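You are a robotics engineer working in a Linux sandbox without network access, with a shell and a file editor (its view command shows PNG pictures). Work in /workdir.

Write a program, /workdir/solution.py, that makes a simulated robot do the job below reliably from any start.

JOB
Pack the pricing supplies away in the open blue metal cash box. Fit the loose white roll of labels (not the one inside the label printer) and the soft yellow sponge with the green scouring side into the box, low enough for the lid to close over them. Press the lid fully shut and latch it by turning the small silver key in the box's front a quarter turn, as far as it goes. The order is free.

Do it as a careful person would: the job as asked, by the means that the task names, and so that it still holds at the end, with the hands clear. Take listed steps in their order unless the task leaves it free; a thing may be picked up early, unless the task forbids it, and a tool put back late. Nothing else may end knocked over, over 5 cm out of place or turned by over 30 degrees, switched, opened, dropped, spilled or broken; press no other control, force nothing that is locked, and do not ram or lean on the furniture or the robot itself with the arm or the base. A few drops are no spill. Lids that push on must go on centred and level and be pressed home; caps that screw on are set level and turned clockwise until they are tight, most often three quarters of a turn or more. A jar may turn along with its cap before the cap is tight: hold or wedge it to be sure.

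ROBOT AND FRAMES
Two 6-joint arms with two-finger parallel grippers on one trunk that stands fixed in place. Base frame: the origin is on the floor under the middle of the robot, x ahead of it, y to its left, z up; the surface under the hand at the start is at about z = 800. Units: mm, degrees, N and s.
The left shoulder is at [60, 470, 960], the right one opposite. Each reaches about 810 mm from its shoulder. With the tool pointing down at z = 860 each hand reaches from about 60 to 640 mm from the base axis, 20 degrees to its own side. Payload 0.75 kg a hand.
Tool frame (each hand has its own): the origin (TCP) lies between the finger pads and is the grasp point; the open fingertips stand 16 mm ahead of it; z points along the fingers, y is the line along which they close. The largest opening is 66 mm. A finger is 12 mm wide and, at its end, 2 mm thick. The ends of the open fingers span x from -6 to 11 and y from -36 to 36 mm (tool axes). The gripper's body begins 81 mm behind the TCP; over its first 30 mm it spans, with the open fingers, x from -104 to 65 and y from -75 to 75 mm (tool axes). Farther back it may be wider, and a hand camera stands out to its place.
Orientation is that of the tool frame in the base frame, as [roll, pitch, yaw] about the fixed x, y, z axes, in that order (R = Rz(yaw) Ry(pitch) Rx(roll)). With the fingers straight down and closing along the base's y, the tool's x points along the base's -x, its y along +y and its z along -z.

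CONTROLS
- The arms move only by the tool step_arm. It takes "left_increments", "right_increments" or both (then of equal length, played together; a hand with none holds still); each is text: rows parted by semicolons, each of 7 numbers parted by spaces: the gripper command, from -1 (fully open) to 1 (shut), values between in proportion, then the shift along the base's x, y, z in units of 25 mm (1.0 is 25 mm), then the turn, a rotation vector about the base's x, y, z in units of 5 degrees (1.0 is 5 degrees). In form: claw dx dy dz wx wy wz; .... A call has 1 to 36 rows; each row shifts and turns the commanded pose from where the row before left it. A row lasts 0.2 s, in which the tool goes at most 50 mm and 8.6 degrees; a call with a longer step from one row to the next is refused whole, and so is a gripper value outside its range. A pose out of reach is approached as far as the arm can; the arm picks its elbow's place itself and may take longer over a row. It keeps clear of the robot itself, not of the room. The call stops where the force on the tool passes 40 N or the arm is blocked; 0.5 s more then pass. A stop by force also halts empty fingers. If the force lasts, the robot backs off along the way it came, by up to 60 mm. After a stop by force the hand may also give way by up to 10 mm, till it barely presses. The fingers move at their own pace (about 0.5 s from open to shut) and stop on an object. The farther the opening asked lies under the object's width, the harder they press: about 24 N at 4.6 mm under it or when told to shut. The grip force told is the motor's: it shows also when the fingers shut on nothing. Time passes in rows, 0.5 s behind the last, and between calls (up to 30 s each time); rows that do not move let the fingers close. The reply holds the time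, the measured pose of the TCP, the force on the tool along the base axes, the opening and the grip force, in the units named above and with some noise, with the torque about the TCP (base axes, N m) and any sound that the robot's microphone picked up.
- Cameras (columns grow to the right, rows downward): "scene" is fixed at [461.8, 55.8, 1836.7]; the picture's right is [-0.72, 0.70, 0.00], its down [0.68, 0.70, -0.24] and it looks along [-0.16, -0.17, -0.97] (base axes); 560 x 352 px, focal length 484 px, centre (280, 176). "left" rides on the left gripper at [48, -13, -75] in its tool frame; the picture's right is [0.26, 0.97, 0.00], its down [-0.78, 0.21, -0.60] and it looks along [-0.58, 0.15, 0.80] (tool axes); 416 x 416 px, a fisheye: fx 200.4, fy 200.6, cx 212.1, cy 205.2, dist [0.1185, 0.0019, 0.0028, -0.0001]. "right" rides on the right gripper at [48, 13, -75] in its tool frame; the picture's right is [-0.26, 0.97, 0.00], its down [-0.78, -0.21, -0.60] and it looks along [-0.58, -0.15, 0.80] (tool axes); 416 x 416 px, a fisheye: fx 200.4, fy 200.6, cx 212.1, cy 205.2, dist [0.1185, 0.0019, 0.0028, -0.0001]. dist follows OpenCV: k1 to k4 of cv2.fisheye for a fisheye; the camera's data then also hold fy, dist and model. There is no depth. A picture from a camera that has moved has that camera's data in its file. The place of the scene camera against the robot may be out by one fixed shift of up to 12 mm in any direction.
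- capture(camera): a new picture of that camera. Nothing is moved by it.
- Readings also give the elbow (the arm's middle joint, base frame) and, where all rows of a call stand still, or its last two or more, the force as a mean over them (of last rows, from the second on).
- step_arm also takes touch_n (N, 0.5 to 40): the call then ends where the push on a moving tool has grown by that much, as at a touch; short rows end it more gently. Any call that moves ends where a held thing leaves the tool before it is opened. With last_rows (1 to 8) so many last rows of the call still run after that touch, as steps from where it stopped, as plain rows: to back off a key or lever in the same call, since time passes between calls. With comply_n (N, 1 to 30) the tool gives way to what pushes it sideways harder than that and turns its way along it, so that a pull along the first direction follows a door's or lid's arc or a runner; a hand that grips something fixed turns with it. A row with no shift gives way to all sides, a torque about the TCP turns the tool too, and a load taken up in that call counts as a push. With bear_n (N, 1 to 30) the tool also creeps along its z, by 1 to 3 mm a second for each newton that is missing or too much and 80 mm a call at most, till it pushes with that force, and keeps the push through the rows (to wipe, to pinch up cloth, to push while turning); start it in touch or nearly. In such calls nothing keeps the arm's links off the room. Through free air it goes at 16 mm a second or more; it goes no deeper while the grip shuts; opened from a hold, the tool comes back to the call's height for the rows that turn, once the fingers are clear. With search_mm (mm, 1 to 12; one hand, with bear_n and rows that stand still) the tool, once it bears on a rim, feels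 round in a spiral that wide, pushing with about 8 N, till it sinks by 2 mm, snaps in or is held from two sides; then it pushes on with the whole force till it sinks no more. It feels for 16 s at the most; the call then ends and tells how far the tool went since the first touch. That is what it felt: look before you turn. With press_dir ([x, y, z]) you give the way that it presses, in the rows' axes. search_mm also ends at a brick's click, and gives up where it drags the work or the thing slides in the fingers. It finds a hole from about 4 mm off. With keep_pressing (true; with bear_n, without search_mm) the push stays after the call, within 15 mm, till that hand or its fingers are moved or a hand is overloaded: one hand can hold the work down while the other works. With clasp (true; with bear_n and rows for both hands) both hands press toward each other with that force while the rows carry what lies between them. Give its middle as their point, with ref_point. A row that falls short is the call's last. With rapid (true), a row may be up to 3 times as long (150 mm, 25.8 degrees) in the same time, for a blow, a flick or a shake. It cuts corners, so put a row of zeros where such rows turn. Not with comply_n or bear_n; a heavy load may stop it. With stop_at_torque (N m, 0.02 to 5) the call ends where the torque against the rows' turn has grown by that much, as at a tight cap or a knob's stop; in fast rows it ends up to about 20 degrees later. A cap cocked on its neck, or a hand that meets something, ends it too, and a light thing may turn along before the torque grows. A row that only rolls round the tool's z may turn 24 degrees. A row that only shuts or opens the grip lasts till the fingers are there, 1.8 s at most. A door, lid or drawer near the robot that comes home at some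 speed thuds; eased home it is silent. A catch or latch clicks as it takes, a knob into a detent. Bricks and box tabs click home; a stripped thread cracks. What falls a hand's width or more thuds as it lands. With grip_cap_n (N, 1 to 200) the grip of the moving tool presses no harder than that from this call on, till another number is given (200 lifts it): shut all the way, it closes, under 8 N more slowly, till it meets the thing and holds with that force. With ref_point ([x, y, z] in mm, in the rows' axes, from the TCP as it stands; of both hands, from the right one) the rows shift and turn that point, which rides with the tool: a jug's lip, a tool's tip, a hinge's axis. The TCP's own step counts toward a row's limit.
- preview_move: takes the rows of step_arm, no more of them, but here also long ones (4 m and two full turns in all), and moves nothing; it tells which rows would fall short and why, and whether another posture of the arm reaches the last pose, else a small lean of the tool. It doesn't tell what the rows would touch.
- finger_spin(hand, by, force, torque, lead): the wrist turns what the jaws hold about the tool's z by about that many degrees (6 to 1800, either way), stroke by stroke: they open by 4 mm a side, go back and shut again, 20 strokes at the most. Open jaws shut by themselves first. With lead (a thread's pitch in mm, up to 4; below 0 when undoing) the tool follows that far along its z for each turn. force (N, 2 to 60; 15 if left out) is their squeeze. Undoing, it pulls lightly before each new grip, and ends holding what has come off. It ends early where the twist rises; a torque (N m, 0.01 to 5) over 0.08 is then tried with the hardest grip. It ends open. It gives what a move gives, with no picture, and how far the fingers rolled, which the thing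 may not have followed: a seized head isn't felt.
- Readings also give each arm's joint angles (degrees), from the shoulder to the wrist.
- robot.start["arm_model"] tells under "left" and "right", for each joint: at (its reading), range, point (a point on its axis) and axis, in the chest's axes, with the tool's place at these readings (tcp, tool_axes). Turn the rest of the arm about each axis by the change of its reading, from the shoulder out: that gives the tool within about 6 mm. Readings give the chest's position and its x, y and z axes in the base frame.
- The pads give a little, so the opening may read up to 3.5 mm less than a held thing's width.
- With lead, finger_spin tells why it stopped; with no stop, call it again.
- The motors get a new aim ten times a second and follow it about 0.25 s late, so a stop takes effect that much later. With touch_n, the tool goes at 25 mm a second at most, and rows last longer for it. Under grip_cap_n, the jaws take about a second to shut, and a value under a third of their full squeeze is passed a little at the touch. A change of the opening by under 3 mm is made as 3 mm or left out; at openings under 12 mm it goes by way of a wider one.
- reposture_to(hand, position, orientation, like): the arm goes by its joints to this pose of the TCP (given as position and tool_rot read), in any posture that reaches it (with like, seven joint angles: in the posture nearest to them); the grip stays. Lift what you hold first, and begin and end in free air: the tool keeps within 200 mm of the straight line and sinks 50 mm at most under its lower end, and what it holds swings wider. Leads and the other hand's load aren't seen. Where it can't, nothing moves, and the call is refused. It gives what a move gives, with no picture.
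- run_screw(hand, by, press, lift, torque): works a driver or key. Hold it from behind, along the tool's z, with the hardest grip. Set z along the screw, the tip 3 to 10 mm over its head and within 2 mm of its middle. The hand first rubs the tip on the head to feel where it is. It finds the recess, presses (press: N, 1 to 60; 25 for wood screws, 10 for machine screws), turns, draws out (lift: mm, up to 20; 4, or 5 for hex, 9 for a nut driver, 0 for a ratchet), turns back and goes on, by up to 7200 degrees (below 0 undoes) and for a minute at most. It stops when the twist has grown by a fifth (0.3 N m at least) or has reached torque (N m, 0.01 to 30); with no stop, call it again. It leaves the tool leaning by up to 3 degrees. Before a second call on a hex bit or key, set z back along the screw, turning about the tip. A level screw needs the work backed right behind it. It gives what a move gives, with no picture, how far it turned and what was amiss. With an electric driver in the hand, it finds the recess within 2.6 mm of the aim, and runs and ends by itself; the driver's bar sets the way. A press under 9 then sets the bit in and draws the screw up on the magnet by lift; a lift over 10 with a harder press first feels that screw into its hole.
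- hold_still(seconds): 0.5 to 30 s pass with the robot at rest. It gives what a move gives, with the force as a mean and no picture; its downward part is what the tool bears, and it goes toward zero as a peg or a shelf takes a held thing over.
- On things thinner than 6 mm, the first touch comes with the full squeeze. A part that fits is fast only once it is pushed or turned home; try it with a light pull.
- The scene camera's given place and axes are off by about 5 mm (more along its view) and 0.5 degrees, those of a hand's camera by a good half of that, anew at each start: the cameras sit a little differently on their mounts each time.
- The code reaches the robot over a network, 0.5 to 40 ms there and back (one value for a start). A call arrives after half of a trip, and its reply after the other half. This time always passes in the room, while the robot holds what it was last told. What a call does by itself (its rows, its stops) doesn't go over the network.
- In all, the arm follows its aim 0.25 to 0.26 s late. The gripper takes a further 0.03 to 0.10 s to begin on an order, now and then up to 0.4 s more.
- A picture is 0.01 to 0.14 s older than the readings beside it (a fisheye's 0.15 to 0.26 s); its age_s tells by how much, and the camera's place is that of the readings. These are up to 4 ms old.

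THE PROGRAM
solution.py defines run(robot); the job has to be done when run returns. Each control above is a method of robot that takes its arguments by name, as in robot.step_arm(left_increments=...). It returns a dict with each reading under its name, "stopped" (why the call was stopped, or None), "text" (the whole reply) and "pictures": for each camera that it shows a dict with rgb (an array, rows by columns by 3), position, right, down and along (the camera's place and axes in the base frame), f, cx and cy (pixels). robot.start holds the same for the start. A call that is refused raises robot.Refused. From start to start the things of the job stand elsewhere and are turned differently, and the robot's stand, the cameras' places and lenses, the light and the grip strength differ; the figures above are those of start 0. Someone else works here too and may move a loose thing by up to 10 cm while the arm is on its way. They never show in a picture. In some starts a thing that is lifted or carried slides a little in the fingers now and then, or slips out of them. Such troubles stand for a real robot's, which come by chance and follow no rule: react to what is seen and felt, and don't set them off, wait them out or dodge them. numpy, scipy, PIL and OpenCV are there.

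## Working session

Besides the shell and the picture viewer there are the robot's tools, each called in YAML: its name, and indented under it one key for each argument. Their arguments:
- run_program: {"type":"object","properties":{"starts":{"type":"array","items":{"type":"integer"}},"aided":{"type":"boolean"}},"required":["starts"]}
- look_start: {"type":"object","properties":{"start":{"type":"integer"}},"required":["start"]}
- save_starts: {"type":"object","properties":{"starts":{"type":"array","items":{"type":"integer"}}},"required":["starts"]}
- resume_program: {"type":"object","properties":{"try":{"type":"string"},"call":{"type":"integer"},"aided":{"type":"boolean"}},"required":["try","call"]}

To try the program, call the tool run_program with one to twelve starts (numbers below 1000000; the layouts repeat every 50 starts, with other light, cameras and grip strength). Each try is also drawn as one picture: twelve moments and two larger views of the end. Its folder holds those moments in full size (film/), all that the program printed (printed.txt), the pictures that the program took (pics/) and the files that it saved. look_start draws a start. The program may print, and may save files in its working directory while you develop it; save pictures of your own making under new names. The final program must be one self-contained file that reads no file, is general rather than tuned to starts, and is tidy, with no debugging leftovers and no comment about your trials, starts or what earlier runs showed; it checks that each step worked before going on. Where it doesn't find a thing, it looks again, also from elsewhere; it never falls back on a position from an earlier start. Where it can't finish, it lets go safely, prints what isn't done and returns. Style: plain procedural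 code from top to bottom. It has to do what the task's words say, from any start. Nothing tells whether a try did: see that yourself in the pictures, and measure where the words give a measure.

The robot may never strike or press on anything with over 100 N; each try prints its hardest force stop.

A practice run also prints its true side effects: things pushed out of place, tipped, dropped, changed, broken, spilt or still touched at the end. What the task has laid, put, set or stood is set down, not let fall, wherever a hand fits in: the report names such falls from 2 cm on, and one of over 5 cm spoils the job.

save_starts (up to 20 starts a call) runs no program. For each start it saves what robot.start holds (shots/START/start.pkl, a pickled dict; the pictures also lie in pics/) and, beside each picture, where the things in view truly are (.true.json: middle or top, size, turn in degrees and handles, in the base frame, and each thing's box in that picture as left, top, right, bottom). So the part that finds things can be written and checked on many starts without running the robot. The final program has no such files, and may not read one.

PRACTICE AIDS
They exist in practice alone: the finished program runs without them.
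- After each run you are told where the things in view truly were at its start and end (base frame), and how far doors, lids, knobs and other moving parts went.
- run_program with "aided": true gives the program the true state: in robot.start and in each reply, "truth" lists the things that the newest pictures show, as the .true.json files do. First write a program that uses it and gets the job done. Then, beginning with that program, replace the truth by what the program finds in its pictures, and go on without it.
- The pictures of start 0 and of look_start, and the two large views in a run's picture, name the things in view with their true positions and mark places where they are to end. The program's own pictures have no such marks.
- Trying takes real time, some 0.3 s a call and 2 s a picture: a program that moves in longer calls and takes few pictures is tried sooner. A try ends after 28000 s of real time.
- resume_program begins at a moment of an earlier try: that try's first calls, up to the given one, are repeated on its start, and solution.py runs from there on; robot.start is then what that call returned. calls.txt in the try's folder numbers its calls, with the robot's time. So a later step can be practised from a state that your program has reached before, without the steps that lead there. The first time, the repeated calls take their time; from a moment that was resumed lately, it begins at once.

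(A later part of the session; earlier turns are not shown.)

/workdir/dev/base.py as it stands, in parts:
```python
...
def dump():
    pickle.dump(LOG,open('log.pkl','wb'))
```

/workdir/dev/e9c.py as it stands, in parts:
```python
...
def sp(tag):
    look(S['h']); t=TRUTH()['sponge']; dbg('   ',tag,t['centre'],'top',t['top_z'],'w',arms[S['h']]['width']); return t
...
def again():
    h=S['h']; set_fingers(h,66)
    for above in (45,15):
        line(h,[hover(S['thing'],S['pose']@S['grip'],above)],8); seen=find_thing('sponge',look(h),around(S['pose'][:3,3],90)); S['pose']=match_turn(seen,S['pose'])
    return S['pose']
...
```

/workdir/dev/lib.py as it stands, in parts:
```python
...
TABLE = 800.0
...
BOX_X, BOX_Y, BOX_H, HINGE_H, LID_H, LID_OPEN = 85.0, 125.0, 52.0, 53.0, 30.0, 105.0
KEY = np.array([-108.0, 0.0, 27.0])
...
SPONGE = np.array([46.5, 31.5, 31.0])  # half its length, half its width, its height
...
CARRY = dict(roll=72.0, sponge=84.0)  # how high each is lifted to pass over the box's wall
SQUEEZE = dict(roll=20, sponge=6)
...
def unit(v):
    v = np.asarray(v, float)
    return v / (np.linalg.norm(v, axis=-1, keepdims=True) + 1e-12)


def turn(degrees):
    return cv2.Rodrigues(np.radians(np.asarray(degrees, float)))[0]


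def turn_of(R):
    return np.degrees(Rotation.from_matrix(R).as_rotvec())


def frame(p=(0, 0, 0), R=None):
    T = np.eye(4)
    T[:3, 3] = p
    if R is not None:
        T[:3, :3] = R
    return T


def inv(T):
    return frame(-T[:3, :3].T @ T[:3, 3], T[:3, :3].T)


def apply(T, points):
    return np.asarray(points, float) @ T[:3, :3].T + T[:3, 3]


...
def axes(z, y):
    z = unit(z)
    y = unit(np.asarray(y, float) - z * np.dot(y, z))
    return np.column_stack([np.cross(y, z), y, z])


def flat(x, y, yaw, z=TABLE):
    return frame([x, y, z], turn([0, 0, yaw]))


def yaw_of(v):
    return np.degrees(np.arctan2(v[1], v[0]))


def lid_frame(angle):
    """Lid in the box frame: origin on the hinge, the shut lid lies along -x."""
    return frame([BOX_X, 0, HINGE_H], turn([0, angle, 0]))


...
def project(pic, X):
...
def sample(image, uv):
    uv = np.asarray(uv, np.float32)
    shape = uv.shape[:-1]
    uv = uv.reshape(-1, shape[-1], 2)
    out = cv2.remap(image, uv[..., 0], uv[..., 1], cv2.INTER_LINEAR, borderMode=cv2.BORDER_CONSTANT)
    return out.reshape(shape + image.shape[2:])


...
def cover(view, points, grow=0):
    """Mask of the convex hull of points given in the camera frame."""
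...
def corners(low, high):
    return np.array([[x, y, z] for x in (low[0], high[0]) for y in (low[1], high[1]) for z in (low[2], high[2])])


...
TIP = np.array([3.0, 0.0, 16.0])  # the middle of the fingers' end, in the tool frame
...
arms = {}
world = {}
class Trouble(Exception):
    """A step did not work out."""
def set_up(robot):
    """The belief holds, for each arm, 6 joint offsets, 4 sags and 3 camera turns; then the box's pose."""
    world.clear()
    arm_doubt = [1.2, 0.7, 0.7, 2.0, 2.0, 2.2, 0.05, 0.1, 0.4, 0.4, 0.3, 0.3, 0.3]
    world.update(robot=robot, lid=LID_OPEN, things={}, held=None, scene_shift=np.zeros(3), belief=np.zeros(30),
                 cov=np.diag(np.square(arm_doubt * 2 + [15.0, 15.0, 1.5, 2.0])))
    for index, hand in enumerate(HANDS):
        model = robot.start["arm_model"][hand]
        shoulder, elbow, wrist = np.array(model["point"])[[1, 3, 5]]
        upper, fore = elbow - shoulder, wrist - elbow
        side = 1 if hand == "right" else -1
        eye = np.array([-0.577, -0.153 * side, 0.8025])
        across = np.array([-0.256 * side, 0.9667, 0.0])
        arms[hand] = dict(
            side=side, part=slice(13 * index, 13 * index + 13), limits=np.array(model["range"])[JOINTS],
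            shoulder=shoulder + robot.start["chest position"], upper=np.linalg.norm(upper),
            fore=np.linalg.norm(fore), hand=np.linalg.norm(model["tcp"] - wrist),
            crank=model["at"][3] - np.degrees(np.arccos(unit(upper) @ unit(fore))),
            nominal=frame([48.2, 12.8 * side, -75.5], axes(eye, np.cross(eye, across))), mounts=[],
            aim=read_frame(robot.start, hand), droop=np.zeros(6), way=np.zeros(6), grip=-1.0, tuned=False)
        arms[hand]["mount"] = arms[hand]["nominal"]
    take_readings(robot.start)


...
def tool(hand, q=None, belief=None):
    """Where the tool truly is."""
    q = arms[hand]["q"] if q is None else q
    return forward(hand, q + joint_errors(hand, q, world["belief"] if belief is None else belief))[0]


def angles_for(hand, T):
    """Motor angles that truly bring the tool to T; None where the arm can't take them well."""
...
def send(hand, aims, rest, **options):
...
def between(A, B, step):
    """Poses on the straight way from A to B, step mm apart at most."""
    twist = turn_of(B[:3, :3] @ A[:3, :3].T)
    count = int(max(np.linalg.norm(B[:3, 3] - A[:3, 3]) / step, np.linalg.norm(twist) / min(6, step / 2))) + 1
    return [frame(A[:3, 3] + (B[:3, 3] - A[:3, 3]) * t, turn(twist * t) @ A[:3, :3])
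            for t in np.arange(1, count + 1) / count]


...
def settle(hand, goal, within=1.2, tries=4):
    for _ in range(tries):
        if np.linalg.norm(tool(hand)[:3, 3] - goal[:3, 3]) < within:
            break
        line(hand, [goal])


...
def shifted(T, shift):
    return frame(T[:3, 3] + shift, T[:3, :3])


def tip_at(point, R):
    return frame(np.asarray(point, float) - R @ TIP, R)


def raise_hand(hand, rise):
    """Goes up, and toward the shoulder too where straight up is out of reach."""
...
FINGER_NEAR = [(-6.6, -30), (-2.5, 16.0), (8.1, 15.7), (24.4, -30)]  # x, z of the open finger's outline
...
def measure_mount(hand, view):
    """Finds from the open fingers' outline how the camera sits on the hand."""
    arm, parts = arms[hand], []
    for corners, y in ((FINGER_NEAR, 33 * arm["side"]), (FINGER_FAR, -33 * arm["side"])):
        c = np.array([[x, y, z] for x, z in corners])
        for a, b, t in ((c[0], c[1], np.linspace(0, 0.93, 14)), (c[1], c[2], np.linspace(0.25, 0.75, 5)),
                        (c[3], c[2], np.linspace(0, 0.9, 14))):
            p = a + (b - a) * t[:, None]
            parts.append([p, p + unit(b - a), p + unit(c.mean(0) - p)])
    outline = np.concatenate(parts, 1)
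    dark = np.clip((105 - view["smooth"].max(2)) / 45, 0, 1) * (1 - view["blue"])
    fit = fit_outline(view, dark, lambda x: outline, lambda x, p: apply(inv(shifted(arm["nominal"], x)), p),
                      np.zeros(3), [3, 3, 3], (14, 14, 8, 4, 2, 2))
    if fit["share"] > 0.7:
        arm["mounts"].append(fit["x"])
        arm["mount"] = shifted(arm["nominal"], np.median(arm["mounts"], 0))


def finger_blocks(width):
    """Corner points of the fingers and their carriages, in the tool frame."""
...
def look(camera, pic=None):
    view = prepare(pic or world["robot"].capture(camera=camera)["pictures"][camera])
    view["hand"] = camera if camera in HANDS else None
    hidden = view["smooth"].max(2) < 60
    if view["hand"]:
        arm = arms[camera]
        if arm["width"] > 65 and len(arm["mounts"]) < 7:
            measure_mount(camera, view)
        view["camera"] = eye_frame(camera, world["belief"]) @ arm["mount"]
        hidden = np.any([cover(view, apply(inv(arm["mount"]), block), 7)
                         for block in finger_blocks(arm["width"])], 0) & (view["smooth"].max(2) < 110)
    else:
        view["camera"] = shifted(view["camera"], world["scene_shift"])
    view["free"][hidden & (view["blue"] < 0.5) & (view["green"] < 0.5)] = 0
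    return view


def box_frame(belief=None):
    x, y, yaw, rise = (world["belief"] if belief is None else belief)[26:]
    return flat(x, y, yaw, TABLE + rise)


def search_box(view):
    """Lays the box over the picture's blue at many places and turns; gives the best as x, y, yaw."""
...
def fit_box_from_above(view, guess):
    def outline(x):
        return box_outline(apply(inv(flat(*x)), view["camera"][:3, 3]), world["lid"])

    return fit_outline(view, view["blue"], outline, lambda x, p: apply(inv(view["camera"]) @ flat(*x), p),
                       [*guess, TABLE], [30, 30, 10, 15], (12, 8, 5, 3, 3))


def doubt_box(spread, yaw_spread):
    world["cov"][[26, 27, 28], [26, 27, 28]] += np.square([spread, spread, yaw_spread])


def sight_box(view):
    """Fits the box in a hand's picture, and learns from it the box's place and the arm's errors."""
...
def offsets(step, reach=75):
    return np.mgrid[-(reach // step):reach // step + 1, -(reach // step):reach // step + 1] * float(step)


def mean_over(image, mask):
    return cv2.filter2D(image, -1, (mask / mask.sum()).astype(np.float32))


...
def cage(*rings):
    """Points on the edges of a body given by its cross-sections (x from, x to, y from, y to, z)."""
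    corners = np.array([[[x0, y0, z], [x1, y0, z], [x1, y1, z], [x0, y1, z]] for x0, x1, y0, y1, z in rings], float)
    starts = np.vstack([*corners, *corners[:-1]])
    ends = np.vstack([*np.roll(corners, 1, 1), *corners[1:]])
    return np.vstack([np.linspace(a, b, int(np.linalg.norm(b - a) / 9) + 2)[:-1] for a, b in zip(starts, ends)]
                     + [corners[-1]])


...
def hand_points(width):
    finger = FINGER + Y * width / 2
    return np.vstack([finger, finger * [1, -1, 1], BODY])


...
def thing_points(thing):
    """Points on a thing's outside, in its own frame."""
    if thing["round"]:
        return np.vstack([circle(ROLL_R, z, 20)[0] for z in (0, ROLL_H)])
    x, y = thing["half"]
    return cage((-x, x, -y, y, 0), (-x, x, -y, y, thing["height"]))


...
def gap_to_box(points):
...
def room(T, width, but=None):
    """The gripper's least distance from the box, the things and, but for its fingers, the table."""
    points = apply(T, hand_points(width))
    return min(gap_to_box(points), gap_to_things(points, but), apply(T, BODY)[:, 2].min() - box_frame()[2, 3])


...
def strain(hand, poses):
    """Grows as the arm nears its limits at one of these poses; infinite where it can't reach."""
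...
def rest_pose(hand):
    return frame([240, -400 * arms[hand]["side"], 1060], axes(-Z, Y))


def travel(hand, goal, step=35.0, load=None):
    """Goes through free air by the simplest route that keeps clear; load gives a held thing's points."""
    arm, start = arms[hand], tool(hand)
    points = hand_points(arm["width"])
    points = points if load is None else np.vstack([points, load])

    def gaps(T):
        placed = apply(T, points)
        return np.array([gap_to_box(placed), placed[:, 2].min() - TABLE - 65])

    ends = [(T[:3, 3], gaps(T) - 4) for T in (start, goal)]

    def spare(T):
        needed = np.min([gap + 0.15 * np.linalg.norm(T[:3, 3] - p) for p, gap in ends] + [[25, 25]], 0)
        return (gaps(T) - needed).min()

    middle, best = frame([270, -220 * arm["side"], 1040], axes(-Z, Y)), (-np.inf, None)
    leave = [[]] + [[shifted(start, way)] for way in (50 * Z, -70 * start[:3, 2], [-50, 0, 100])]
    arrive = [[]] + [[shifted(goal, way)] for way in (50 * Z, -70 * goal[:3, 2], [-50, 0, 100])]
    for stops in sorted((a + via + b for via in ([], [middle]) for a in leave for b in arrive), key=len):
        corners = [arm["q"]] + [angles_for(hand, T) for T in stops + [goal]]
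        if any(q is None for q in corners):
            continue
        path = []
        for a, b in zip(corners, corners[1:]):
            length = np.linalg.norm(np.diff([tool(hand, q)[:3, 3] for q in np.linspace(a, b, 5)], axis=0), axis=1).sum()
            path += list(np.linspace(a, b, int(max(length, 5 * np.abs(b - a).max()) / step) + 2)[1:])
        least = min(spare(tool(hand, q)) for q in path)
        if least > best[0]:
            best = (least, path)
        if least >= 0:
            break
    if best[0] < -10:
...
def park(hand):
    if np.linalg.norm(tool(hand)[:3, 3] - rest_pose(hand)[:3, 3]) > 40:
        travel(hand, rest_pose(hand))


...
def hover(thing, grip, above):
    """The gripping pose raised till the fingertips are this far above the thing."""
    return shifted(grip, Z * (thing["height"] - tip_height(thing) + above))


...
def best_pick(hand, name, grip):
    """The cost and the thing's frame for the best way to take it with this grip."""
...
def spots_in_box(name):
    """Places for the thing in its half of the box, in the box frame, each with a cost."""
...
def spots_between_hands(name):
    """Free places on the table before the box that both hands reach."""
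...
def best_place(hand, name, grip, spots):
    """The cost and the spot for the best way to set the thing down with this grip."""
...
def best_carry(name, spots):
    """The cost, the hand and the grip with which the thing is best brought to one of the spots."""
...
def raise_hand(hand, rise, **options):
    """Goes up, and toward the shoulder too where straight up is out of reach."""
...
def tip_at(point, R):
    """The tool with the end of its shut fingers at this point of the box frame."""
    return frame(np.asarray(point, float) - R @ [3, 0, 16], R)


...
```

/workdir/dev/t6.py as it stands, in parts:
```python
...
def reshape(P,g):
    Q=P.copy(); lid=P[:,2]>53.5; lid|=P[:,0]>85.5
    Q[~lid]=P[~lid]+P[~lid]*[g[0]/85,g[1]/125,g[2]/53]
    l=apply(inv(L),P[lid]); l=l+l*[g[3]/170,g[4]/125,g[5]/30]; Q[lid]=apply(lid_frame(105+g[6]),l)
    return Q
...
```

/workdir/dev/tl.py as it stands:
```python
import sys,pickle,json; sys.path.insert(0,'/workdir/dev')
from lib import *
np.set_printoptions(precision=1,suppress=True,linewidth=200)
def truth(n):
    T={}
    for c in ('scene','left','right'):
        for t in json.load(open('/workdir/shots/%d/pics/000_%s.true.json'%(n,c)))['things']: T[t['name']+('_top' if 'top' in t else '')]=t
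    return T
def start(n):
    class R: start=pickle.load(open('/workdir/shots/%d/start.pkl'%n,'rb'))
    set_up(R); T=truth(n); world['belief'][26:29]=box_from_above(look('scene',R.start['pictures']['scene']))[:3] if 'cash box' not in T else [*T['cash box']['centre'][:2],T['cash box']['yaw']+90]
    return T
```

View /workdir/dev/a.png

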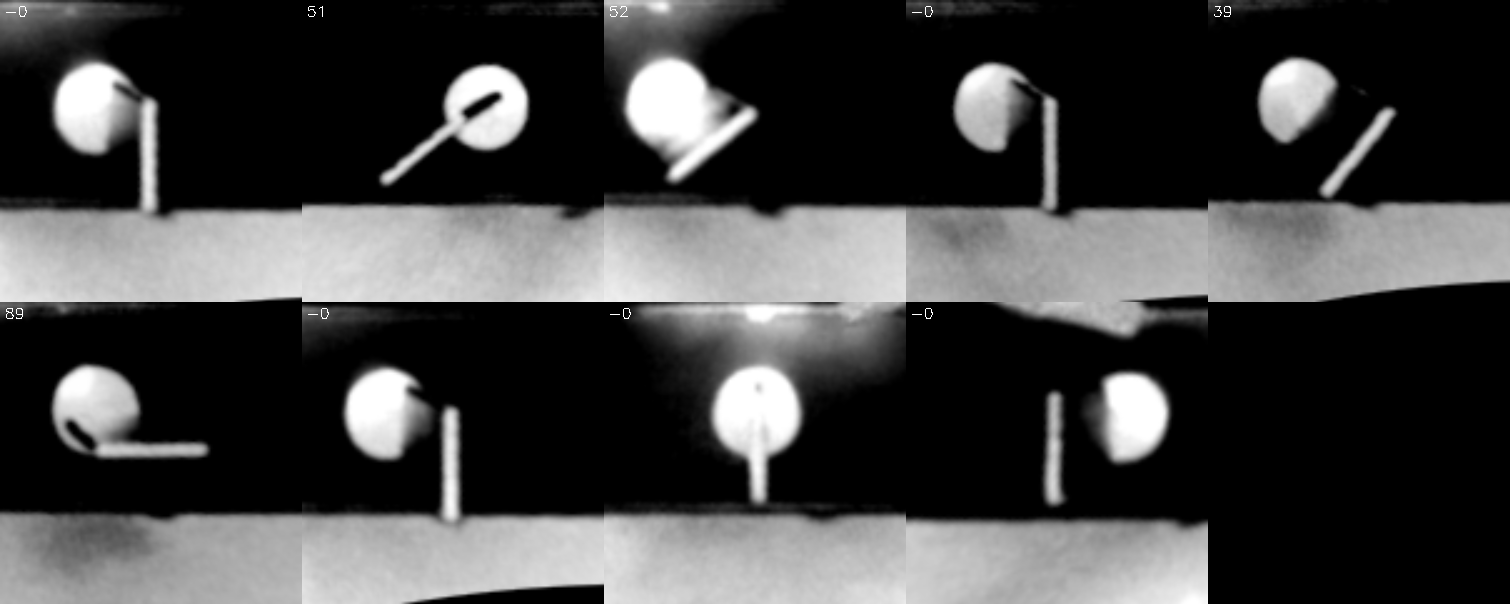

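```bash
cd /workdir/dev; cp p*_*.py old/; python3 - <<'EOF'
import re
def sub(f,a,b,n=1):
    s=open(f).read(); assert s.count(a)>=1,(f,a); open(f,'w').write(s.replace(a,b) if n==0 else s.replace(a,b,n))
# arm
sub('p2_arm.py','''world.update(robot=robot, lid=LID_OPEN, things={}, held=None, scene_shift=np.zeros(3), belief=np.zeros(30),
                 cov=np.diag(np.square(arm_doubt * 2 + [15.0, 15.0, 1.5, 2.0])))''',
'''world.update(robot=robot, lid=LID_OPEN, things={}, set_down=set(), scene_shift=np.zeros(3), belief=np.zeros(30),
                 cov=np.diag(np.square(arm_doubt * 2 + [15.0, 15.0, 1.5, 2.0])))''')
sub('p2_arm.py','way=np.zeros(6), grip=-1.0, tuned=False)','way=np.zeros(6), grip=-1.0, load=None, tuned=False)')
# see
sub('p3_see.py','for corners, y in ((FINGER_NEAR','for shape, y in ((FINGER_NEAR')
sub('p3_see.py','c = np.array([[x, y, z] for x, z in corners])','c = np.array([[x, y, z] for x, z in shape])')
sub('p3_see.py','''                         for block in finger_blocks(arm["width"])], 0) & (view["smooth"].max(2) < 110)
''','''                         for block in finger_blocks(arm["width"])], 0) & (view["smooth"].max(2) < 110)
        if arm["load"]:
            view["free"][cover(view, apply(inv(arm["mount"]), arm["load"]["points"][::2]), 14)] = 0
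''')
sub('p4_things.py','''    return np.mgrid[-(reach // step):reach // step + 1, -(reach // step):reach // step + 1] * float(step)''',
'''    count = int(reach / step)
    return np.mgrid[-count:count + 1, -count:count + 1] * float(step)''')
# plan
sub('p5_plan.py','''    corners = np.array([[[x0, y0, z], [x1, y0, z], [x1, y1, z], [x0, y1, z]] for x0, x1, y0, y1, z in rings], float)
    starts = np.vstack([*corners, *corners[:-1]])
    ends = np.vstack([*np.roll(corners, 1, 1), *corners[1:]])
    return np.vstack([np.linspace(a, b, int(np.linalg.norm(b - a) / 9) + 2)[:-1] for a, b in zip(starts, ends)]
                     + [corners[-1]])''','''    rings = np.array([[[x0, y0, z], [x1, y0, z], [x1, y1, z], [x0, y1, z]] for x0, x1, y0, y1, z in rings], float)
    starts = np.vstack([*rings, *rings[:-1]])
    ends = np.vstack([*np.roll(rings, 1, 1), *rings[1:]])
    return np.vstack([np.linspace(a, b, int(np.linalg.norm(b - a) / 9) + 2)[:-1] for a, b in zip(starts, ends)]
                     + [rings[-1]])''')
sub('p5_plan.py','''def travel(hand, goal, step=35.0, load=None):
    """Goes through free air by the simplest route that keeps clear; load gives a held thing's points."""
    arm, start = arms[hand], tool(hand)
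    points = hand_points(arm["width"])
    points = points if load is None else np.vstack([points, load])

    def gaps(T):
        placed = apply(T, points)
        return np.array([gap_to_box(placed), placed[:, 2].min() - TABLE - 65])
''','''def travel(hand, goal):
    """Goes through free air by the simplest route that keeps clear of the box and high over the table."""
    arm, start = arms[hand], tool(hand)
    points, step = hand_points(arm["width"]), 20.0 if arm["load"] else 35.0

    def gaps(T):
        placed = apply(T, points)
        load = gap_to_box(apply(T, arm["load"]["points"])) + 9 if arm["load"] else 100
        return np.array([gap_to_box(placed), placed[:, 2].min() - TABLE - 62, load])
''')
sub('p5_plan.py','+ [[25, 25]], 0)','+ [[25] * 3], 0)')
sub('p5_plan.py','''        corners = [arm["q"]] + [angles_for(hand, T) for T in stops + [goal]]
        if any(q is None for q in corners):
            continue
        path = []
        for a, b in zip(corners, corners[1:]):''','''        postures = [arm["q"]] + [angles_for(hand, T) for T in stops + [goal]]
        if any(q is None for q in postures):
            continue
        path = []
        for a, b in zip(postures, postures[1:]):''')
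EOF
cat > p6_find.py <<'EOF'


# ---------------------------------------------------------------- finding things

def box_from_above(view):
    guess = search_box(view)
    fit = fit_box_from_above(view, guess) if guess else dict(share=0)
    return fit["x"] if fit["share"] > 0.3 else None


def box_has_moved(found):
    """Takes over a place found from above, where it differs from the one believed."""
    if found is None or np.all(np.abs(found[:3] - world["belief"][26:29]) < [14, 14, 4]):
        return False
    world["belief"] = np.concatenate([world["belief"][:26], found[:3], world["belief"][29:]])
    doubt_box(15, 3)
    return True


def box_for(hand):
    """The box as this hand now has it; where its camera can't tell, the scene's camera checks the belief."""
    box = sight_box(look(hand))
    if box is None and box_has_moved(box_from_above(look("scene"))):
        raise Trouble("the box has been moved")
    return box_frame() if box is None else box


def viewpoints(hand):
    """Reachable poses from which the hand's camera sees the whole box."""
    box, side = box_frame(), arms[hand]["side"]
    for swing, distance, pitch, roll in ((10, 270, 45, 0), (45, 250, 60, 25), (45, 260, 54, -30), (15, 235, 42, 10),
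                                         (55, 300, 52, 0), (35, 310, 46, -20), (60, 330, 48, 25), (25, 340, 42, 10)):
        d = box[:3, :3] @ turn(Z * swing * side) @ turn(Y * pitch) @ X
        T = frame(apply(box, [-10, 0, 0]) - distance * d, axes(d, np.cross(Z, d)) @ turn(Z * roll * side))
        if strain(hand, [T]) < 8:
            yield T


def table_viewpoints(hand):
    """Poses from which the hand's camera sees the parts of the table on its side."""
    for ahead, aside in ((300, 150), (260, 330), (380, 380), (200, 460)):
        yield frame([ahead, -aside * arms[hand]["side"], 1040], axes([0.45, 0, -1], Y))


def take_turn(hand):
    """Puts the other hand away and opens this one."""
    park(HANDS[hand == "left"])
    if arms[hand]["width"] < 65:
        set_fingers(hand, 66)


def view_box(hand):
    take_turn(hand)
    for T in viewpoints(hand):
        travel(hand, T)
        view = look(hand)
        if sight_box(view) is not None:
            return view
    raise Trouble("the %s hand's camera doesn't make out the box" % hand)


def look_over_table():
    """Takes the scene's picture with both hands away; notes the box and what else stands about."""
    for hand in HANDS:
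        park(hand)
    view = world["scene"] = look("scene")
    view["box"] = box_from_above(view)
    box_has_moved(view["box"])
    high, low = view["smooth"].max(2), view["smooth"].min(2)
    clutter = ((high - low) / (high + 20) > 0.35) & (view["blue"] < 0.3)
    view["clutter"] = cv2.GaussianBlur(cv2.dilate(clutter.astype(np.float32), np.ones((7, 7))), (0, 0), 3)
    return view


def find_box():
    """Finds the box, and learns from views of it the errors of both arms and of the scene's camera."""
    found = before = look_over_table()["box"]
    for hand in HANDS:
        if found is None:
            take_turn(hand)
            travel(hand, next(table_viewpoints(hand)))
            found = box_from_above(look(hand))
            box_has_moved(found)
    if found is None:
        raise Trouble("the box is nowhere to be seen")
    for hand in HANDS:
        take_turn(hand)
        seen = 0
        for T in list(viewpoints(hand))[:5]:
            travel(hand, T)
            seen += sight_box(look(hand)) is not None
        if seen < 2:
            raise Trouble("the %s hand's camera doesn't make out the box" % hand)
    place = box_frame()[:3, 3]
    after = look_over_table()["box"]
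    if before is not None and after is not None:
        if np.abs(after - before)[:2].max() > 6:
            raise Trouble("the box has been moved")
        world["scene_shift"] += place - after[[0, 1, 3]]
        world["belief"][26:28] = place[:2]


def find_thing(name, view, window):
    thing = (find_standing_roll if name == "roll" else find_sponge)(view, window, box_frame()[2, 3] + 1)
    if thing:
        world["things"][name] = thing
    return thing


def around(point, reach):
    return point[0] - reach, point[0] + reach, point[1] - reach, point[1] + reach


def table_window():
    x, y = box_frame()[:2, 3]
    return 130, x + 190, y - 560, y + 520


def locate(name):
    """Looks for a thing from above, then with the hands' cameras."""
    view = look_over_table()
    found = {other: find_thing(other, view, table_window()) for other in CARRY}
    thing = found[name]
    for hand in HANDS[::-1] if name == "roll" else HANDS:
        for T in table_viewpoints(hand):
            if thing is None:
                take_turn(hand)
                travel(hand, T)
                thing = find_thing(name, look(hand), table_window())
    if thing is None:
        world["things"].pop(name, None)
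        raise Trouble("the %s is nowhere to be seen" % name)
    view["clutter"][cover(view, apply(inv(view["camera"]) @ thing["pose"], thing_points(thing)[::4]), 14)] = 0
EOF
cat > p7_pack.py <<'EOF'


# ---------------------------------------------------------------- packing

def in_box(name):
    thing = world["things"].get(name)
    return thing is not None and np.all(np.abs(apply(inv(box_frame()), thing["pose"][:3, 3])[:2]) < [66, 108])


def plan_carry(name):
    """The hand, the grip and the kind of spot; where no one hand does it well, by way of the table's middle."""
    cost, hand, grip = best_carry(name, list(spots_in_box(name)))
    if cost > 55 and abs(apply(inv(box_frame()), world["things"][name]["pose"][:3, 3])[1]) > 110:
        relay = best_carry(name, list(spots_between_hands(name)))
        if relay[0] < cost - 15:
            return relay[1], relay[2], spots_between_hands
    if hand is None:
        raise Trouble("no hand can take the %s where it is" % name)
    return hand, grip, spots_in_box


def match_turn(seen, pose):
    """The thing's newly seen frame, turned by its symmetry to lie nearest to the former one."""
    change = yaw_of(pose[:3, 0]) - yaw_of(seen["pose"][:3, 0])
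    return seen["pose"] @ flat(0, 0, change if seen["round"] else 180 * round(change / 180), 0)


def home_in(hand, name, grip):
    """Brings the open fingers over the thing by the hand's camera, and gives the thing's frame."""
    thing, pose = world["things"][name], best_pick(hand, name, grip)[1]
    travel(hand, hover(thing, pose @ grip, 70))
    for above, within in ((70, 40), (30, 10), (10, 7)):
        settle(hand, hover(thing, pose @ grip, above), 1.5, 2)
        seen = find_thing(name, look(hand), around(pose[:3, 3], 90))
        if seen is None or seen["height"] != thing["height"] \
                or np.linalg.norm(apply(match_turn(seen, pose), grip[:3, 3]) - apply(pose, grip[:3, 3])) > within:
            raise Trouble("the %s is not where it was" % name)
        pose = match_turn(seen, pose)
    settle(hand, hover(thing, pose @ grip, 6), 1.0)
    return pose


def holds(hand):
    arm = arms[hand]
    if arm["load"] and arm["width"] < 8:
        arm["load"] = None
    return arm["load"] is not None


def pick_up(name):
    hand, grip, spots = plan_carry(name)
    take_turn(hand)
    pose = home_in(hand, name, grip)
    goal = pose @ grip
    line(hand, [goal], 4, free=False, rest=2)
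    if tool(hand)[2, 3] - goal[2, 3] > 9:
        raise Trouble("the fingers did not go down beside the %s" % name)
    held = inv(pose) @ tool(hand)
    world["set_down"].discard(name)
    arms[hand]["load"] = dict(name=name, grip=grip, held=held, spots=spots, taken=tool(hand),
                              points=apply(inv(held), thing_points(world["things"][name])))
    set_fingers(hand, 0, SQUEEZE[name])
    if not holds(hand):
        raise Trouble("the fingers shut beside the %s" % name)
    if line(hand, [shifted(goal, CARRY[name] * Z)], 8)["stopped"] or not holds(hand):
        raise Trouble("the %s did not come up" % name)


def let_go(hand):
    name = arms[hand]["load"]["name"]
    arms[hand]["load"] = None
    set_fingers(hand, 66)
    raise_hand(hand, CARRY[name] + 10)


def put_down(hand):
    load = arms[hand]["load"]
    name, held = load["name"], load["held"]
    spot = best_place(hand, name, load["grip"], list(load["spots"](name)))[1]
    if spot is None:
        raise Trouble("the %s hand reaches no place for the %s" % (hand, name))
    travel(hand, shifted(box_frame() @ spot @ held, CARRY[name] * Z))
    goal = box_for(hand) @ spot @ held
    settle(hand, shifted(goal, (CARRY[name] - 6) * Z), 2, 2)
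    stopped = line(hand, [shifted(goal, 22 * Z)], 8)["stopped"] \
        or line(hand, [shifted(goal, -3 * Z)], 4, free=False, rest=2)["stopped"]
    if stopped or not holds(hand) or tool(hand)[2, 3] - goal[2, 3] > 16:
        raise Trouble("the %s did not go down to its place" % name)
    let_go(hand)
    world["set_down"].add(name)
    del world["things"][name]
    find_thing(name, look(hand), around((goal @ inv(held))[:3, 3], 70))


def pack(name):
    for _ in range(3):
        if not any(map(holds, HANDS)):
            locate(name)
            if in_box(name) and name in world["set_down"]:
                return
            pick_up(name)
        put_down(next(filter(holds, HANDS)))
        if in_box(name):
            return
    raise Trouble("the %s doesn't come to lie in the box" % name)
EOF
cat > p8_lid.py <<'EOF'


# ---------------------------------------------------------------- the lid

def astride_lid(hand, way, angle, depth):
    """The tool in the box frame, a finger on either side of the lid's side edge, the tips this deep past it."""
    side, lid = -arms[hand]["side"], lid_frame(angle)
    d = turn(Z * -side * way[0]) @ turn(Y * way[1]) @ X
    return tip_at(apply(lid, [-135, BOX_Y * side, LID_H / 2]) + d * depth, axes(d, lid[:3, 2] * -side))


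def best_lid_way():
    """The hand, and the swing and pitch from which it comes at the lid."""
    options = []
    for hand in HANDS:
        for way in np.mgrid[50:91:8, 14:29:7].reshape(2, -1).T.tolist():
            poses = [astride_lid(hand, way, LID_OPEN, -40)]
            poses += [astride_lid(hand, way, angle, 30) for angle in np.linspace(LID_OPEN, 10, 8)]
            cost = strain(hand, [box_frame() @ T for T in poses]) + 0.2 * abs(82 - way[0]) + 0.3 * abs(way[1] - 21)
            options.append((cost + 15 * (hand == "right"), hand, way))
    if np.isinf(min(options)[0]):
        raise Trouble("no hand reaches the lid")
    return min(options)[1:]


def lid_stands_open(view):
    points = apply(box_frame() @ lid_frame(LID_OPEN), [[-a, y, 0] for a in (110, 145) for y in (-70, 0, 70)])
    return sample(view["blue"], project(view, apply(inv(view["camera"]), points))[None]).mean() > 0.4


def lower_lid():
    """Eases the lid down between the fingers, which slip out sideways at the end."""
    hand, way = best_lid_way()
    view_box(hand)
    travel(hand, box_frame() @ astride_lid(hand, way, LID_OPEN, -40))
    box = box_for(hand)
    line(hand, [box @ astride_lid(hand, way, LID_OPEN, 30)], 10)
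    arms[hand]["grip"] = 1 - 48 / 33
    for angles, step, rest in ((np.linspace(LID_OPEN, 22, 14), 14, 0), ((16, 10.5), 4, 1)):
        line(hand, [box @ astride_lid(hand, way, angle, 30) for angle in angles], step, free=False, rest=rest)
    low = box @ astride_lid(hand, way, 10.5, 30)
    back = -unit(low[:3, 2] * [1, 1, 0])
    line(hand, [shifted(low, 26 * back)], 3, free=False, rest=0)
    line(hand, [shifted(low, 60 * back + 10 * Z)], 10, free=False)
    world["lid"] = 0.0
    doubt_box(6, 2)
    raise_hand(hand, 70)
    world["lid"] = LID_OPEN
    take_turn(hand)
    travel(hand, next(viewpoints(hand)))
    if lid_stands_open(look(hand)):
        raise Trouble("the lid did not come along")
    world["lid"] = 0.0


def press_lid():
    """Presses on the lid near its front with shut fingers; their height tells whether it is home."""
    def over_lid(hand, tilt, height):
        return tip_at([-62, -45 * arms[hand]["side"], HINGE_H + LID_H + height], axes(turn(Y * -tilt) @ -Z, Y))

    _, hand, tilt = min((strain(hand, [box_frame() @ over_lid(hand, tilt, z) for z in (-20, 65)]) + 0.3 * tilt
                         + 5 * (hand == "right"), hand, tilt) for hand in HANDS for tilt in (0, 8, 16, 24))
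    view_box(hand)
    travel(hand, box_frame() @ over_lid(hand, tilt, 65))
    box = box_for(hand)
    set_fingers(hand, 0)
    line(hand, [box @ over_lid(hand, tilt, 12)], 8)
    line(hand, [box @ over_lid(hand, tilt, -14)], 4, free=False, rest=3)
    gap = (tool(hand) - box @ over_lid(hand, tilt, 0))[2, 3]
    line(hand, [box @ over_lid(hand, tilt, 55)], 10)
    if gap > 3:
        raise Trouble("the lid stays ajar")
EOF
cat > p9_key.py <<'EOF'


# ---------------------------------------------------------------- the key

def key_viewpoints():
    """Hands and poses from which a camera sees the key low and from aside, against the box's front."""
    options = []
    for hand in HANDS:
        for aside, swing, pitch in np.mgrid[35:66:15, 0:31:15, 26:41:7].reshape(3, -1).T:
            side = -arms[hand]["side"]
            d = turn(Z * -swing * side) @ turn(Y * pitch) @ X
            R = axes(d, np.cross(Z, d))
            eye = KEY + [-105, aside * side, 28 + 1.5 * (pitch - 26)]
            T = box_frame() @ frame(eye - R @ arms[hand]["nominal"][:3, 3], R)
            cost = strain(hand, [T]) + 0.2 * (abs(aside - 50) + swing) + 0.5 * (pitch - 26)
            if np.isfinite(cost) and room(T, 66) > 14:
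                options.append((cost + 10 * (np.linalg.norm(tool(hand)[:3, 3] - rest_pose(hand)[:3, 3]) < 40),
                                len(options), hand, T))
    return [option[2:] for option in sorted(options)]


def key_angle(view, box):
    """The turn of the key by the pale bar that the end of its bow makes before the blue; None if there is none."""
    r, b = view["smooth"][..., 0], view["smooth"][..., 2]
    pale = 1 - np.clip(2 * (b - r) / (b + 25), 0, 1)
    grid = KEY + np.mgrid[-10:-9, -26:26.1:0.5, -26:26.1:0.5][:, 0].transpose(1, 2, 0)
    image = sample(pale, project(view, apply(inv(view["camera"]) @ box, grid)))
    u, v = offsets(0.5, 14)
    scores = []
    for angle in range(-10, 105):
        c, s = np.cos(np.radians(angle)), np.sin(np.radians(angle))
        below, on, above = (mean_over(image, (np.abs(v * c - u * s) < 10) * np.clip(1.2 - np.abs(u * c + v * s - d), 0, 0.5))
                            for d in (-3.5, 0, 3.5))
        scores.append((on - np.maximum(below, above))[30:-30, 30:-30].max())
    scores = cv2.GaussianBlur(np.array(scores)[:, None], (0, 0), 2)
    return int(scores.argmax()) - 10 if scores.max() > 0.25 else None


def read_key():
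    for hand, T in key_viewpoints()[:9:3]:
        take_turn(hand)
        travel(hand, T)
        view = look(hand)
        box = sight_box(view)
        angle = key_angle(view, box_frame() if box is None else box)
        if angle is not None:
            return angle
    raise Trouble("the key can't be made out")


def pinch_key(pitch, angle, back=0.0):
    """The tool in the box frame, its pads on the faces of the key's bow, turned with the key."""
    R = axes(turn(Y * pitch) @ X, Y)
    return frame(KEY, turn(X * angle)) @ frame([-2, 0, 0] - R @ [3, 0, 8 + back], R)


def best_pinch(begin):
    """The hand, its pitch and the angle up to which it can turn the key before the table is in its way."""
    options = [(np.inf, None, 0, 0)]
    for hand in HANDS:
        for pitch in range(36, 77, 8):
            for end in range(35, 51, 5):
                poses = [pinch_key(pitch, begin, 70)] + [pinch_key(pitch, angle) for angle in np.linspace(begin, end, 9)]
                if apply(poses[-1], hand_points(16))[:, 2].min() > 9:
                    cost = strain(hand, [box_frame() @ T for T in poses + [pinch_key(pitch, end, 30)]])
                    if np.isfinite(cost):
                        options.append((cost + 50 - end, hand, pitch, end))
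    if min(options)[1] is None:
        raise Trouble("no hand reaches the key")
    return min(options)[1:]


def twist_key(begin):
    """Pinches the key's bow and turns it as far as the table lets the hand."""
    hand, pitch, end = best_pinch(begin)
    view_box(hand)
    travel(hand, box_frame() @ pinch_key(pitch, begin, 70))
    box = box_for(hand)
    arms[hand]["grip"] = 1 - 22 / 33
    for back, step in ((25, 8), (0, 4)):
        line(hand, [box @ pinch_key(pitch, begin, back)], step)
        settle(hand, box @ pinch_key(pitch, begin, back))
    set_fingers(hand, 0)
    angle = begin
    for angles in np.split(np.linspace(begin, end, 17)[1:], 4):
        poses = [box @ pinch_key(pitch, a) for a in angles]
        if np.isinf(strain(hand, poses)) or line(hand, poses, 8, free=False)["stopped"]:
            break
        angle = angles[-1]
    set_fingers(hand, 16)
    doubt_box(6, 2)
    line(hand, [box @ pinch_key(pitch, angle, 30)], 6, free=False)
    raise_hand(hand, 60)


def flatten_key(depth):
    """Pushes the raised half of the half-turned bow down with shut fingers, which takes the key to its stop."""
    def over_key(tilt, flip, offset):
        return tip_at(KEY + offset, axes(turn(Y * -tilt) @ -Z, X * flip))

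    _, hand, tilt, flip = min(
        (strain(hand, [box_frame() @ over_key(tilt, flip, [0, -6, z]) for z in (-depth, 70)]) + 0.3 * tilt, hand, tilt, flip)
        for hand in HANDS for tilt in (25, 32, 39) for flip in (1, -1))
    view_box(hand)
    travel(hand, box_frame() @ over_key(tilt, flip, [-25, -5, 70]))
    box = box_for(hand)
    set_fingers(hand, 0)
    line(hand, [box @ over_key(tilt, flip, [0, -5, 20])], 6)
    settle(hand, box @ over_key(tilt, flip, [0, -5, 20]))
    for y, z in ((-5, 4), (-6, -4), (-7, -12), (-7, -depth)):
        line(hand, [box @ over_key(tilt, flip, [0, y, z])], 3, free=False, rest=2)
        if apply(inv(box) @ tool(hand), TIP)[2] < KEY[2] - 6:
            break
    doubt_box(6, 2)
    line(hand, [shifted(tool(hand), 25 * Z), box @ over_key(tilt, flip, [-15, -7, 60])], 6)


def latch():
    pushes = 0
    for _ in range(6):
        angle = read_key()
        if angle >= 87 or angle >= 84 and pushes > 1:
            return
        if angle < 28:
            twist_key(max(angle, 0))
        else:
            flatten_key(min(18 + 5 * pushes, 33))
            pushes += 1
    raise Trouble("the key doesn't go to its stop")
EOF
cat > p9_run.py <<'EOF'


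# ---------------------------------------------------------------- the job

def withdraw(hand):
    """Gets a hand away from the work after a mishap, with what it still holds."""
    arm = arms[hand]
    if arm["load"]:
        set_fingers(hand, 0, SQUEEZE[arm["load"]["name"]])
    rise = TABLE + 100 - apply(tool(hand), TIP)[2]
    if rise > 0:
        set_fingers(hand, 0, SQUEEZE[arm["load"]["name"]]) if holds(hand) else set_fingers(hand, min(arm["width"] + 12, 66))
        send(hand, between(arm["aim"], shifted(arm["aim"], rise * Z), 10), 2)
    holds(hand)
    park(hand)


def attempt(step, *arguments):
    """Does a step of the job; after a mishap it withdraws, looks anew and tries again."""
    for tries_left in range(5, -1, -1):
        try:
            return step(*arguments)
        except (Trouble, world["robot"].Refused) as trouble:
            if not tries_left:
                raise
            print("Trying again, since %s." % trouble)
        for hand in HANDS:
            withdraw(hand)
        doubt_box(6, 2)
        look_over_table()


def run(robot):
    set_up(robot)
    for hand in HANDS:
        look(hand, robot.start["pictures"][hand])
    steps = [("find the box", find_box), ("pack the roll", pack, "roll"), ("pack the sponge", pack, "sponge"),
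             ("lower the lid", lower_lid), ("press the lid shut", press_lid), ("turn the key", latch)]
    try:
        while steps:
            attempt(*steps[0][1:])
            del steps[0]
    except (Trouble, robot.Refused) as trouble:
        print("Giving up, since %s. Not done: %s." % (trouble, ", ".join(step[0] for step in steps)))
    for hand in HANDS:
        withdraw(hand)
    if not steps:
        print("The roll and the sponge are in the box, the lid is shut and the key is turned.")
EOF
cat > logger.py <<'EOF'


# ---- dev harness
import pickle as _pk, traceback as _tb, time as _tm
np.set_printoptions(precision=1, suppress=True, linewidth=200)
_LOG=[]; _D=[0]
def dbg(*a):
    print('  '*_D[0]+'#%d'%(len(_LOG)-1),*a,file=open('trace.txt','a'))
class _Rob:
    def __init__(s,r): s._r=r; s.start=r.start; s.Refused=r.Refused; _LOG.append(('start',{},r.start)); s.n=0
    def __getattr__(s,n):
        f=getattr(s._r,n)
        def g(**k):
            r=f(**k); s.n+=1; _LOG.append((n,k,r))
            if n=='step_arm':
                h='left' if 'left_increments' in k else 'right'
                ex=[l for l in r['text'].split('\n') if not l.startswith(('left','right','chest','clock'))]
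                if r['stopped'] or 'sound' in r['text'] or 'hear' in r['text']:
                    dbg('CALL',h,'STOP' if r['stopped'] else '',r['stopped'],ex)
            return r
        return g
def TRUTH():
    T={}
    for n,k,r in _LOG:
        for t in r.get('truth',[]) or []: T[t['name']+('_top' if 'top' in t else '')]=t
    return T
def _tr():
    T=TRUTH(); o=[]
    for k,s in (('label roll','R'),('sponge','S'),('cash box','B')):
        if k in T: o.append('%s(%.0f,%.0f,%.0f)'%(s,*T[k]['centre']))
    for k,s in (('cash box lid','L'),('cash box key','K')):
        if k in T and 'now' in T[k]: o.append('%s%.1f'%(s,T[k]['now']))
    return ' '.join(o)
def _s(v):
    if isinstance(v,np.ndarray): return '[%.1f %.1f %.1f y%.0f]'%(*v[:3,3],yaw_of(v[:3,0])) if v.shape==(4,4) else str(v)
    if isinstance(v,dict): return _s(v['pose'])+' h%.0f'%v['height'] if 'pose' in v else (v.get('hand') or 'scene')+':%d'%v.get('idx',-1) if 'smooth' in v else 'dict'
    if isinstance(v,(tuple,list)): return '('+', '.join(map(_s,v[:5]))+')'
    if isinstance(v,float): return '%.1f'%v
    return getattr(v,'__name__',None) or str(v)
def _wrap(name,enter):
    f=globals()[name]
    def g(*a,**k):
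        if enter: dbg('>',name,_s(a),'t=%.0f'%_LOG[-1][2]['clock']); _D[0]+=1
        try: r=f(*a,**k)
        except Trouble as e:
            if enter: dbg('TROUBLE',e)
            raise
        finally: _D[0]-=enter
        dbg('<',name,'' if enter else _s(a[:2]),'=',_s(r),'|',_tr()); return r
    globals()[name]=g
for _n in 'find_box pack locate pick_up home_in put_down lower_lid press_lid latch read_key twist_key flatten_key withdraw'.split(): _wrap(_n,1)
for _n in 'box_from_above sight_box find_thing plan_carry best_lid_way lid_stands_open key_angle best_pinch'.split(): _wrap(_n,0)
_line=line
def line(hand,goals,step=15.0,**o):
    r=_line(hand,goals,step,**o); a=arms[hand]; T=tool(hand)
    if o.get('free') is False or a['load']: dbg('line',hand,'p',T[:3,3],'err',T[:3,3]-goals[-1][:3,3],'rot',turn_of(T[:3,:3]@goals[-1][:3,:3].T),'q',a['q'].round(0),'F',a['force'],'w',a['width'],'g',r[hand+'_grasp_force'])
    return r
_sf=set_fingers
def set_fingers(hand,width,force=200):
    _sf(hand,width,force)
    if width<60: dbg('fingers',hand,width,force,'->',arms[hand]['width'],_LOG[-1][2][hand+'_grasp_force'])
_VIEWS=[]; _look=look
def look(camera,pic=None):
    v=_look(camera,pic); v['idx']=len(_VIEWS); _VIEWS.append(dict(name=camera,n=world['robot'].n,pic=pic or _LOG[-1][2]['pictures'][camera],camera=v['camera'],free=v['free']>0,box=box_frame(),lid=world['lid'],tool=tool(camera) if camera in HANDS else None,truth=TRUTH())); return v
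_run=run
def run(robot):
    try: _run(_Rob(robot))
    except Exception:
        dbg(_tb.format_exc()); raise
    finally:
        dbg('END t=%.0f'%_LOG[-1][2]['clock'],'cpu %.0f'%_tm.process_time(),_tr()); _pk.dump(_LOG,open('log.pkl','wb')); _pk.dump(_VIEWS,open('views.pkl','wb'))
EOF
./b.sh; cd /workdir; python3 -c "import solution"; cat > dev/t18.py <<'EOF'
from tl import *
import lib,time
np.set_printoptions(precision=0,suppress=True,linewidth=200)
for n in map(int,sys.argv[1:]):
    T=start(n); S=lib.world['robot'].start
    lib.park=lambda h:None; lib.world['robot'].capture=lambda camera:S
    keep=world['belief'].copy(); v=look_over_table(); world['belief']=keep
    if 'sponge' not in T or 'label roll' not in T: print(n,'unseen'); continue
    c=np.array(T['sponge']['corners'])[:,:2]; e1=c[1]-c[0];e2=c[2]-c[1]
    if np.linalg.norm(e1)<np.linalg.norm(e2): e1=e2
    world['things']={'roll':dict(pose=flat(*T['label roll']['centre'][:2],0),half=np.array([29.,29]),height=62,round=True),'sponge':dict(pose=flat(*T['sponge']['centre'][:2],yaw_of(e1)),half=SPONGE[:2],height=31,round=False)}
    th=world['things']['sponge']; v["clutter"][cover(v, apply(inv(v["camera"]) @ th["pose"], thing_points(th)[::4]), 14)] = 0
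    out='%d %s v%s '%(n,keep[26:29],[len(list(viewpoints(h))) for h in HANDS])
    for name in ('roll','sponge'):
        for k in range(2):
            t0=time.time(); hand,grip,sp=plan_carry(name); c1,p=best_pick(hand,name,grip); c2,s=best_place(hand,name,grip,list(sp(name)))
            out+='| %s %s t%.0f %.0f+%.0f r%.0f %s %.0fs '%(name[0],hand[0],np.degrees(np.arccos(-grip[2,2])),c1,c2,room(box_frame()@s@grip,66,name),'RELAY' if sp is not spots_in_box else '',time.time()-t0)
            world['things'][name]['pose']=box_frame()@s
            if sp is spots_in_box: break
    out+='| lid %s'%(best_lid_way(),); world['lid']=0
    kv=key_viewpoints(); out+=' kv %d/%d'%(sum(h=='left' for h,_ in kv),len(kv)); out+=' pinch %s'%(best_pinch(0),)
    print(out,flush=True)
EOF
cd dev; (python3 t18.py $(seq 0 14) > /tmp/a.txt 2>&1 &  python3 t18.py $(seq 15 29) > /tmp/b.txt 2>&1; wait); cat /tmp/a.txt /tmp/b.txt
```

```text
0 [471. -50.   0.] v[8, 8] | r r t0 2+1 r27  1s | s l t12 3+54 r10  1s | lid ('left', [82, 21]) kv 6/12 pinch ('right', 76, 50)
1 [471.   0.   0.] v[8, 8] | r r t12 1+1 r25  1s | s l t0 2+29 r14  1s | lid ('left', [82, 21]) kv 6/12 pinch ('right', 76, 50)
2 [490. -91.   4.] v[8, 8] | r r t0 2+1 r27  1s | s l t0 0+3 r40 RELAY 1s | s r t0 2+16 r21  0s | lid ('left', [82, 21]) kv 6/12 pinch ('right', 76, 50)
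3 [471.   0.   0.] v[8, 8] | r r t0 2+5 r25  1s | s l t0 1+17 r19  1s | lid ('left', [82, 21]) kv 6/12 pinch ('right', 76, 50)
4 [ 470. -100.    0.] v[8, 8] | r r t0 2+1 r27  1s | s l t0 0+6 r80 RELAY 1s | s r t0 4+10 r21  1s | lid ('left', [74, 21]) kv 6/12 pinch ('right', 76, 50)
5 [471.   0.   0.] v[8, 8] | r r t0 1+4 r25  1s | s l t12 1+11 r19  1s | lid ('left', [82, 21]) kv 6/12 pinch ('right', 76, 50)
6 [471. -50.   0.] v[8, 8] | r r t0 0+1 r27  1s | s l t12 1+54 r10  1s | lid ('left', [82, 21]) kv 6/12 pinch ('right', 76, 50)
7 [521.  50.   0.] v[8, 8] | r l t44 4+1 r23  1s | s l t12 0+14 r18  1s | lid ('left', [74, 21]) kv 6/12 pinch ('left', 44, 40)
8 [471.   0.   0.] v[8, 8] | r r t0 2+4 r25  1s | s l t12 0+11 r19  1s | lid ('left', [82, 21]) kv 6/12 pinch ('right', 76, 50)
9 [471.   0.   0.] v[8, 8] | r r t0 1+4 r25  1s | s l t12 1+11 r19  1s | lid ('left', [82, 21]) kv 6/12 pinch ('right', 76, 50)
10 [471.   0.   0.] v[8, 8] | r r t12 1+1 r25  1s | s l t0 3+29 r14  1s | lid ('left', [82, 21]) kv 6/12 pinch ('right', 76, 50)
11 [471.   0.   0.] v[8, 8] | r r t12 1+1 r25  1s | s l t0 2+29 r14  1s | lid ('left', [82, 21]) kv 6/12 pinch ('right', 76, 50)
12 [471.   0.   0.] v[8, 8] | r r t0 1+4 r25  1s | s l t12 1+11 r19  1s | lid ('left', [82, 21]) kv 6/12 pinch ('right', 76, 50)
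13 [471.   0.   0.] v[8, 8] | r r t0 1+4 r25  1s | s l t0 1+17 r19  0s | lid ('left', [82, 21]) kv 6/12 pinch ('right', 76, 50)
14 [471.   0.   0.] v[8, 8] | r r t0 1+4 r25  1s | s l t12 2+11 r19  1s | lid ('left', [82, 21]) kv 6/12 pinch ('right', 76, 50)
15 [471.   0.   0.] v[8, 8] | r r t0 2+4 r25  1s | s l t0 0+17 r19  0s | lid ('left', [82, 21]) kv 6/12 pinch ('right', 76, 50)
16 [519. 104.   0.] v[8, 8] | r r t0 1+4 r90 RELAY 2s | r l t24 3+0 r27  1s | s l t12 0+12 r19  1s | lid ('left', [82, 21]) kv 6/12 pinch ('left', 60, 50)
17 [471.   0.   0.] v[8, 8] | r r t12 3+1 r25  1s | s l t0 1+29 r14  1s | lid ('left', [82, 21]) kv 6/12 pinch ('right', 76, 50)
18 [521. -50.   0.] v[8, 8] | r r t12 1+1 r25  1s | s l t0 1+0 r53 RELAY 1s | s r t24 3+76 r7  1s | lid ('left', [66, 21]) kv 6/12 pinch ('right', 76, 50)
19 [471.   0.   0.] v[8, 8] | r r t0 1+4 r25  1s | s l t12 1+11 r19  0s | lid ('left', [82, 21]) kv 6/12 pinch ('right', 76, 50)
20 [471.   0.   0.] v[8, 8] | r r t0 1+4 r25  1s | s l t12 2+11 r19  1s | lid ('left', [82, 21]) kv 6/12 pinch ('right', 76, 50)
21 [471.   0.   0.] v[8, 8] | r r t0 2+4 r25  1s | s l t12 2+11 r19  1s | lid ('left', [82, 21]) kv 6/12 pinch ('right', 76, 50)
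22 [553. 134.  -3.] v[8, 7] | r r t0 2+5 r100 RELAY 2s | r l t24 2+1 r27  1s | s l t12 1+12 r19  1s | lid ('left', [58, 21]) kv 6/10 pinch ('left', 60, 50)
23 [521. -50.   0.] v[8, 8] | r r t12 2+1 r25  1s | s l t0 1+0 r53 RELAY 1s | s r t24 3+76 r7  1s | lid ('left', [66, 21]) kv 6/12 pinch ('right', 76, 50)
24 [471.   0.   0.] v[8, 8] | r r t0 1+4 r25  1s | s l t12 3+11 r19  1s | lid ('left', [82, 21]) kv 6/12 pinch ('right', 76, 50)
25 [471.  50.   0.] v[8, 8] | r r t24 3+1 r25  1s | s l t0 2+17 r16  1s | lid ('left', [82, 21]) kv 6/12 pinch ('left', 52, 45)
26 [523.  71.  -2.] v[8, 8] | r r t34 2+10 r20  1s | s l t0 0+18 r16  1s | lid ('left', [74, 21]) kv 6/12 pinch ('left', 52, 45)
27 [471.   0.   0.] v[8, 8] | r r t0 2+4 r25  1s | s l t12 2+11 r19  1s | lid ('left', [82, 21]) kv 6/12 pinch ('right', 76, 50)
28 [521.  50.   0.] v[8, 8] | r r t34 3+13 r17  1s | s l t0 1+21 r16  1s | lid ('left', [74, 21]) kv 6/12 pinch ('left', 44, 40)
29 [471.   0.   0.] v[8, 8] | r r t0 4+4 r25  1s | s l t12 3+11 r19  1s | lid ('left', [82, 21]) kv 6/12 pinch ('right', 76, 50)
```

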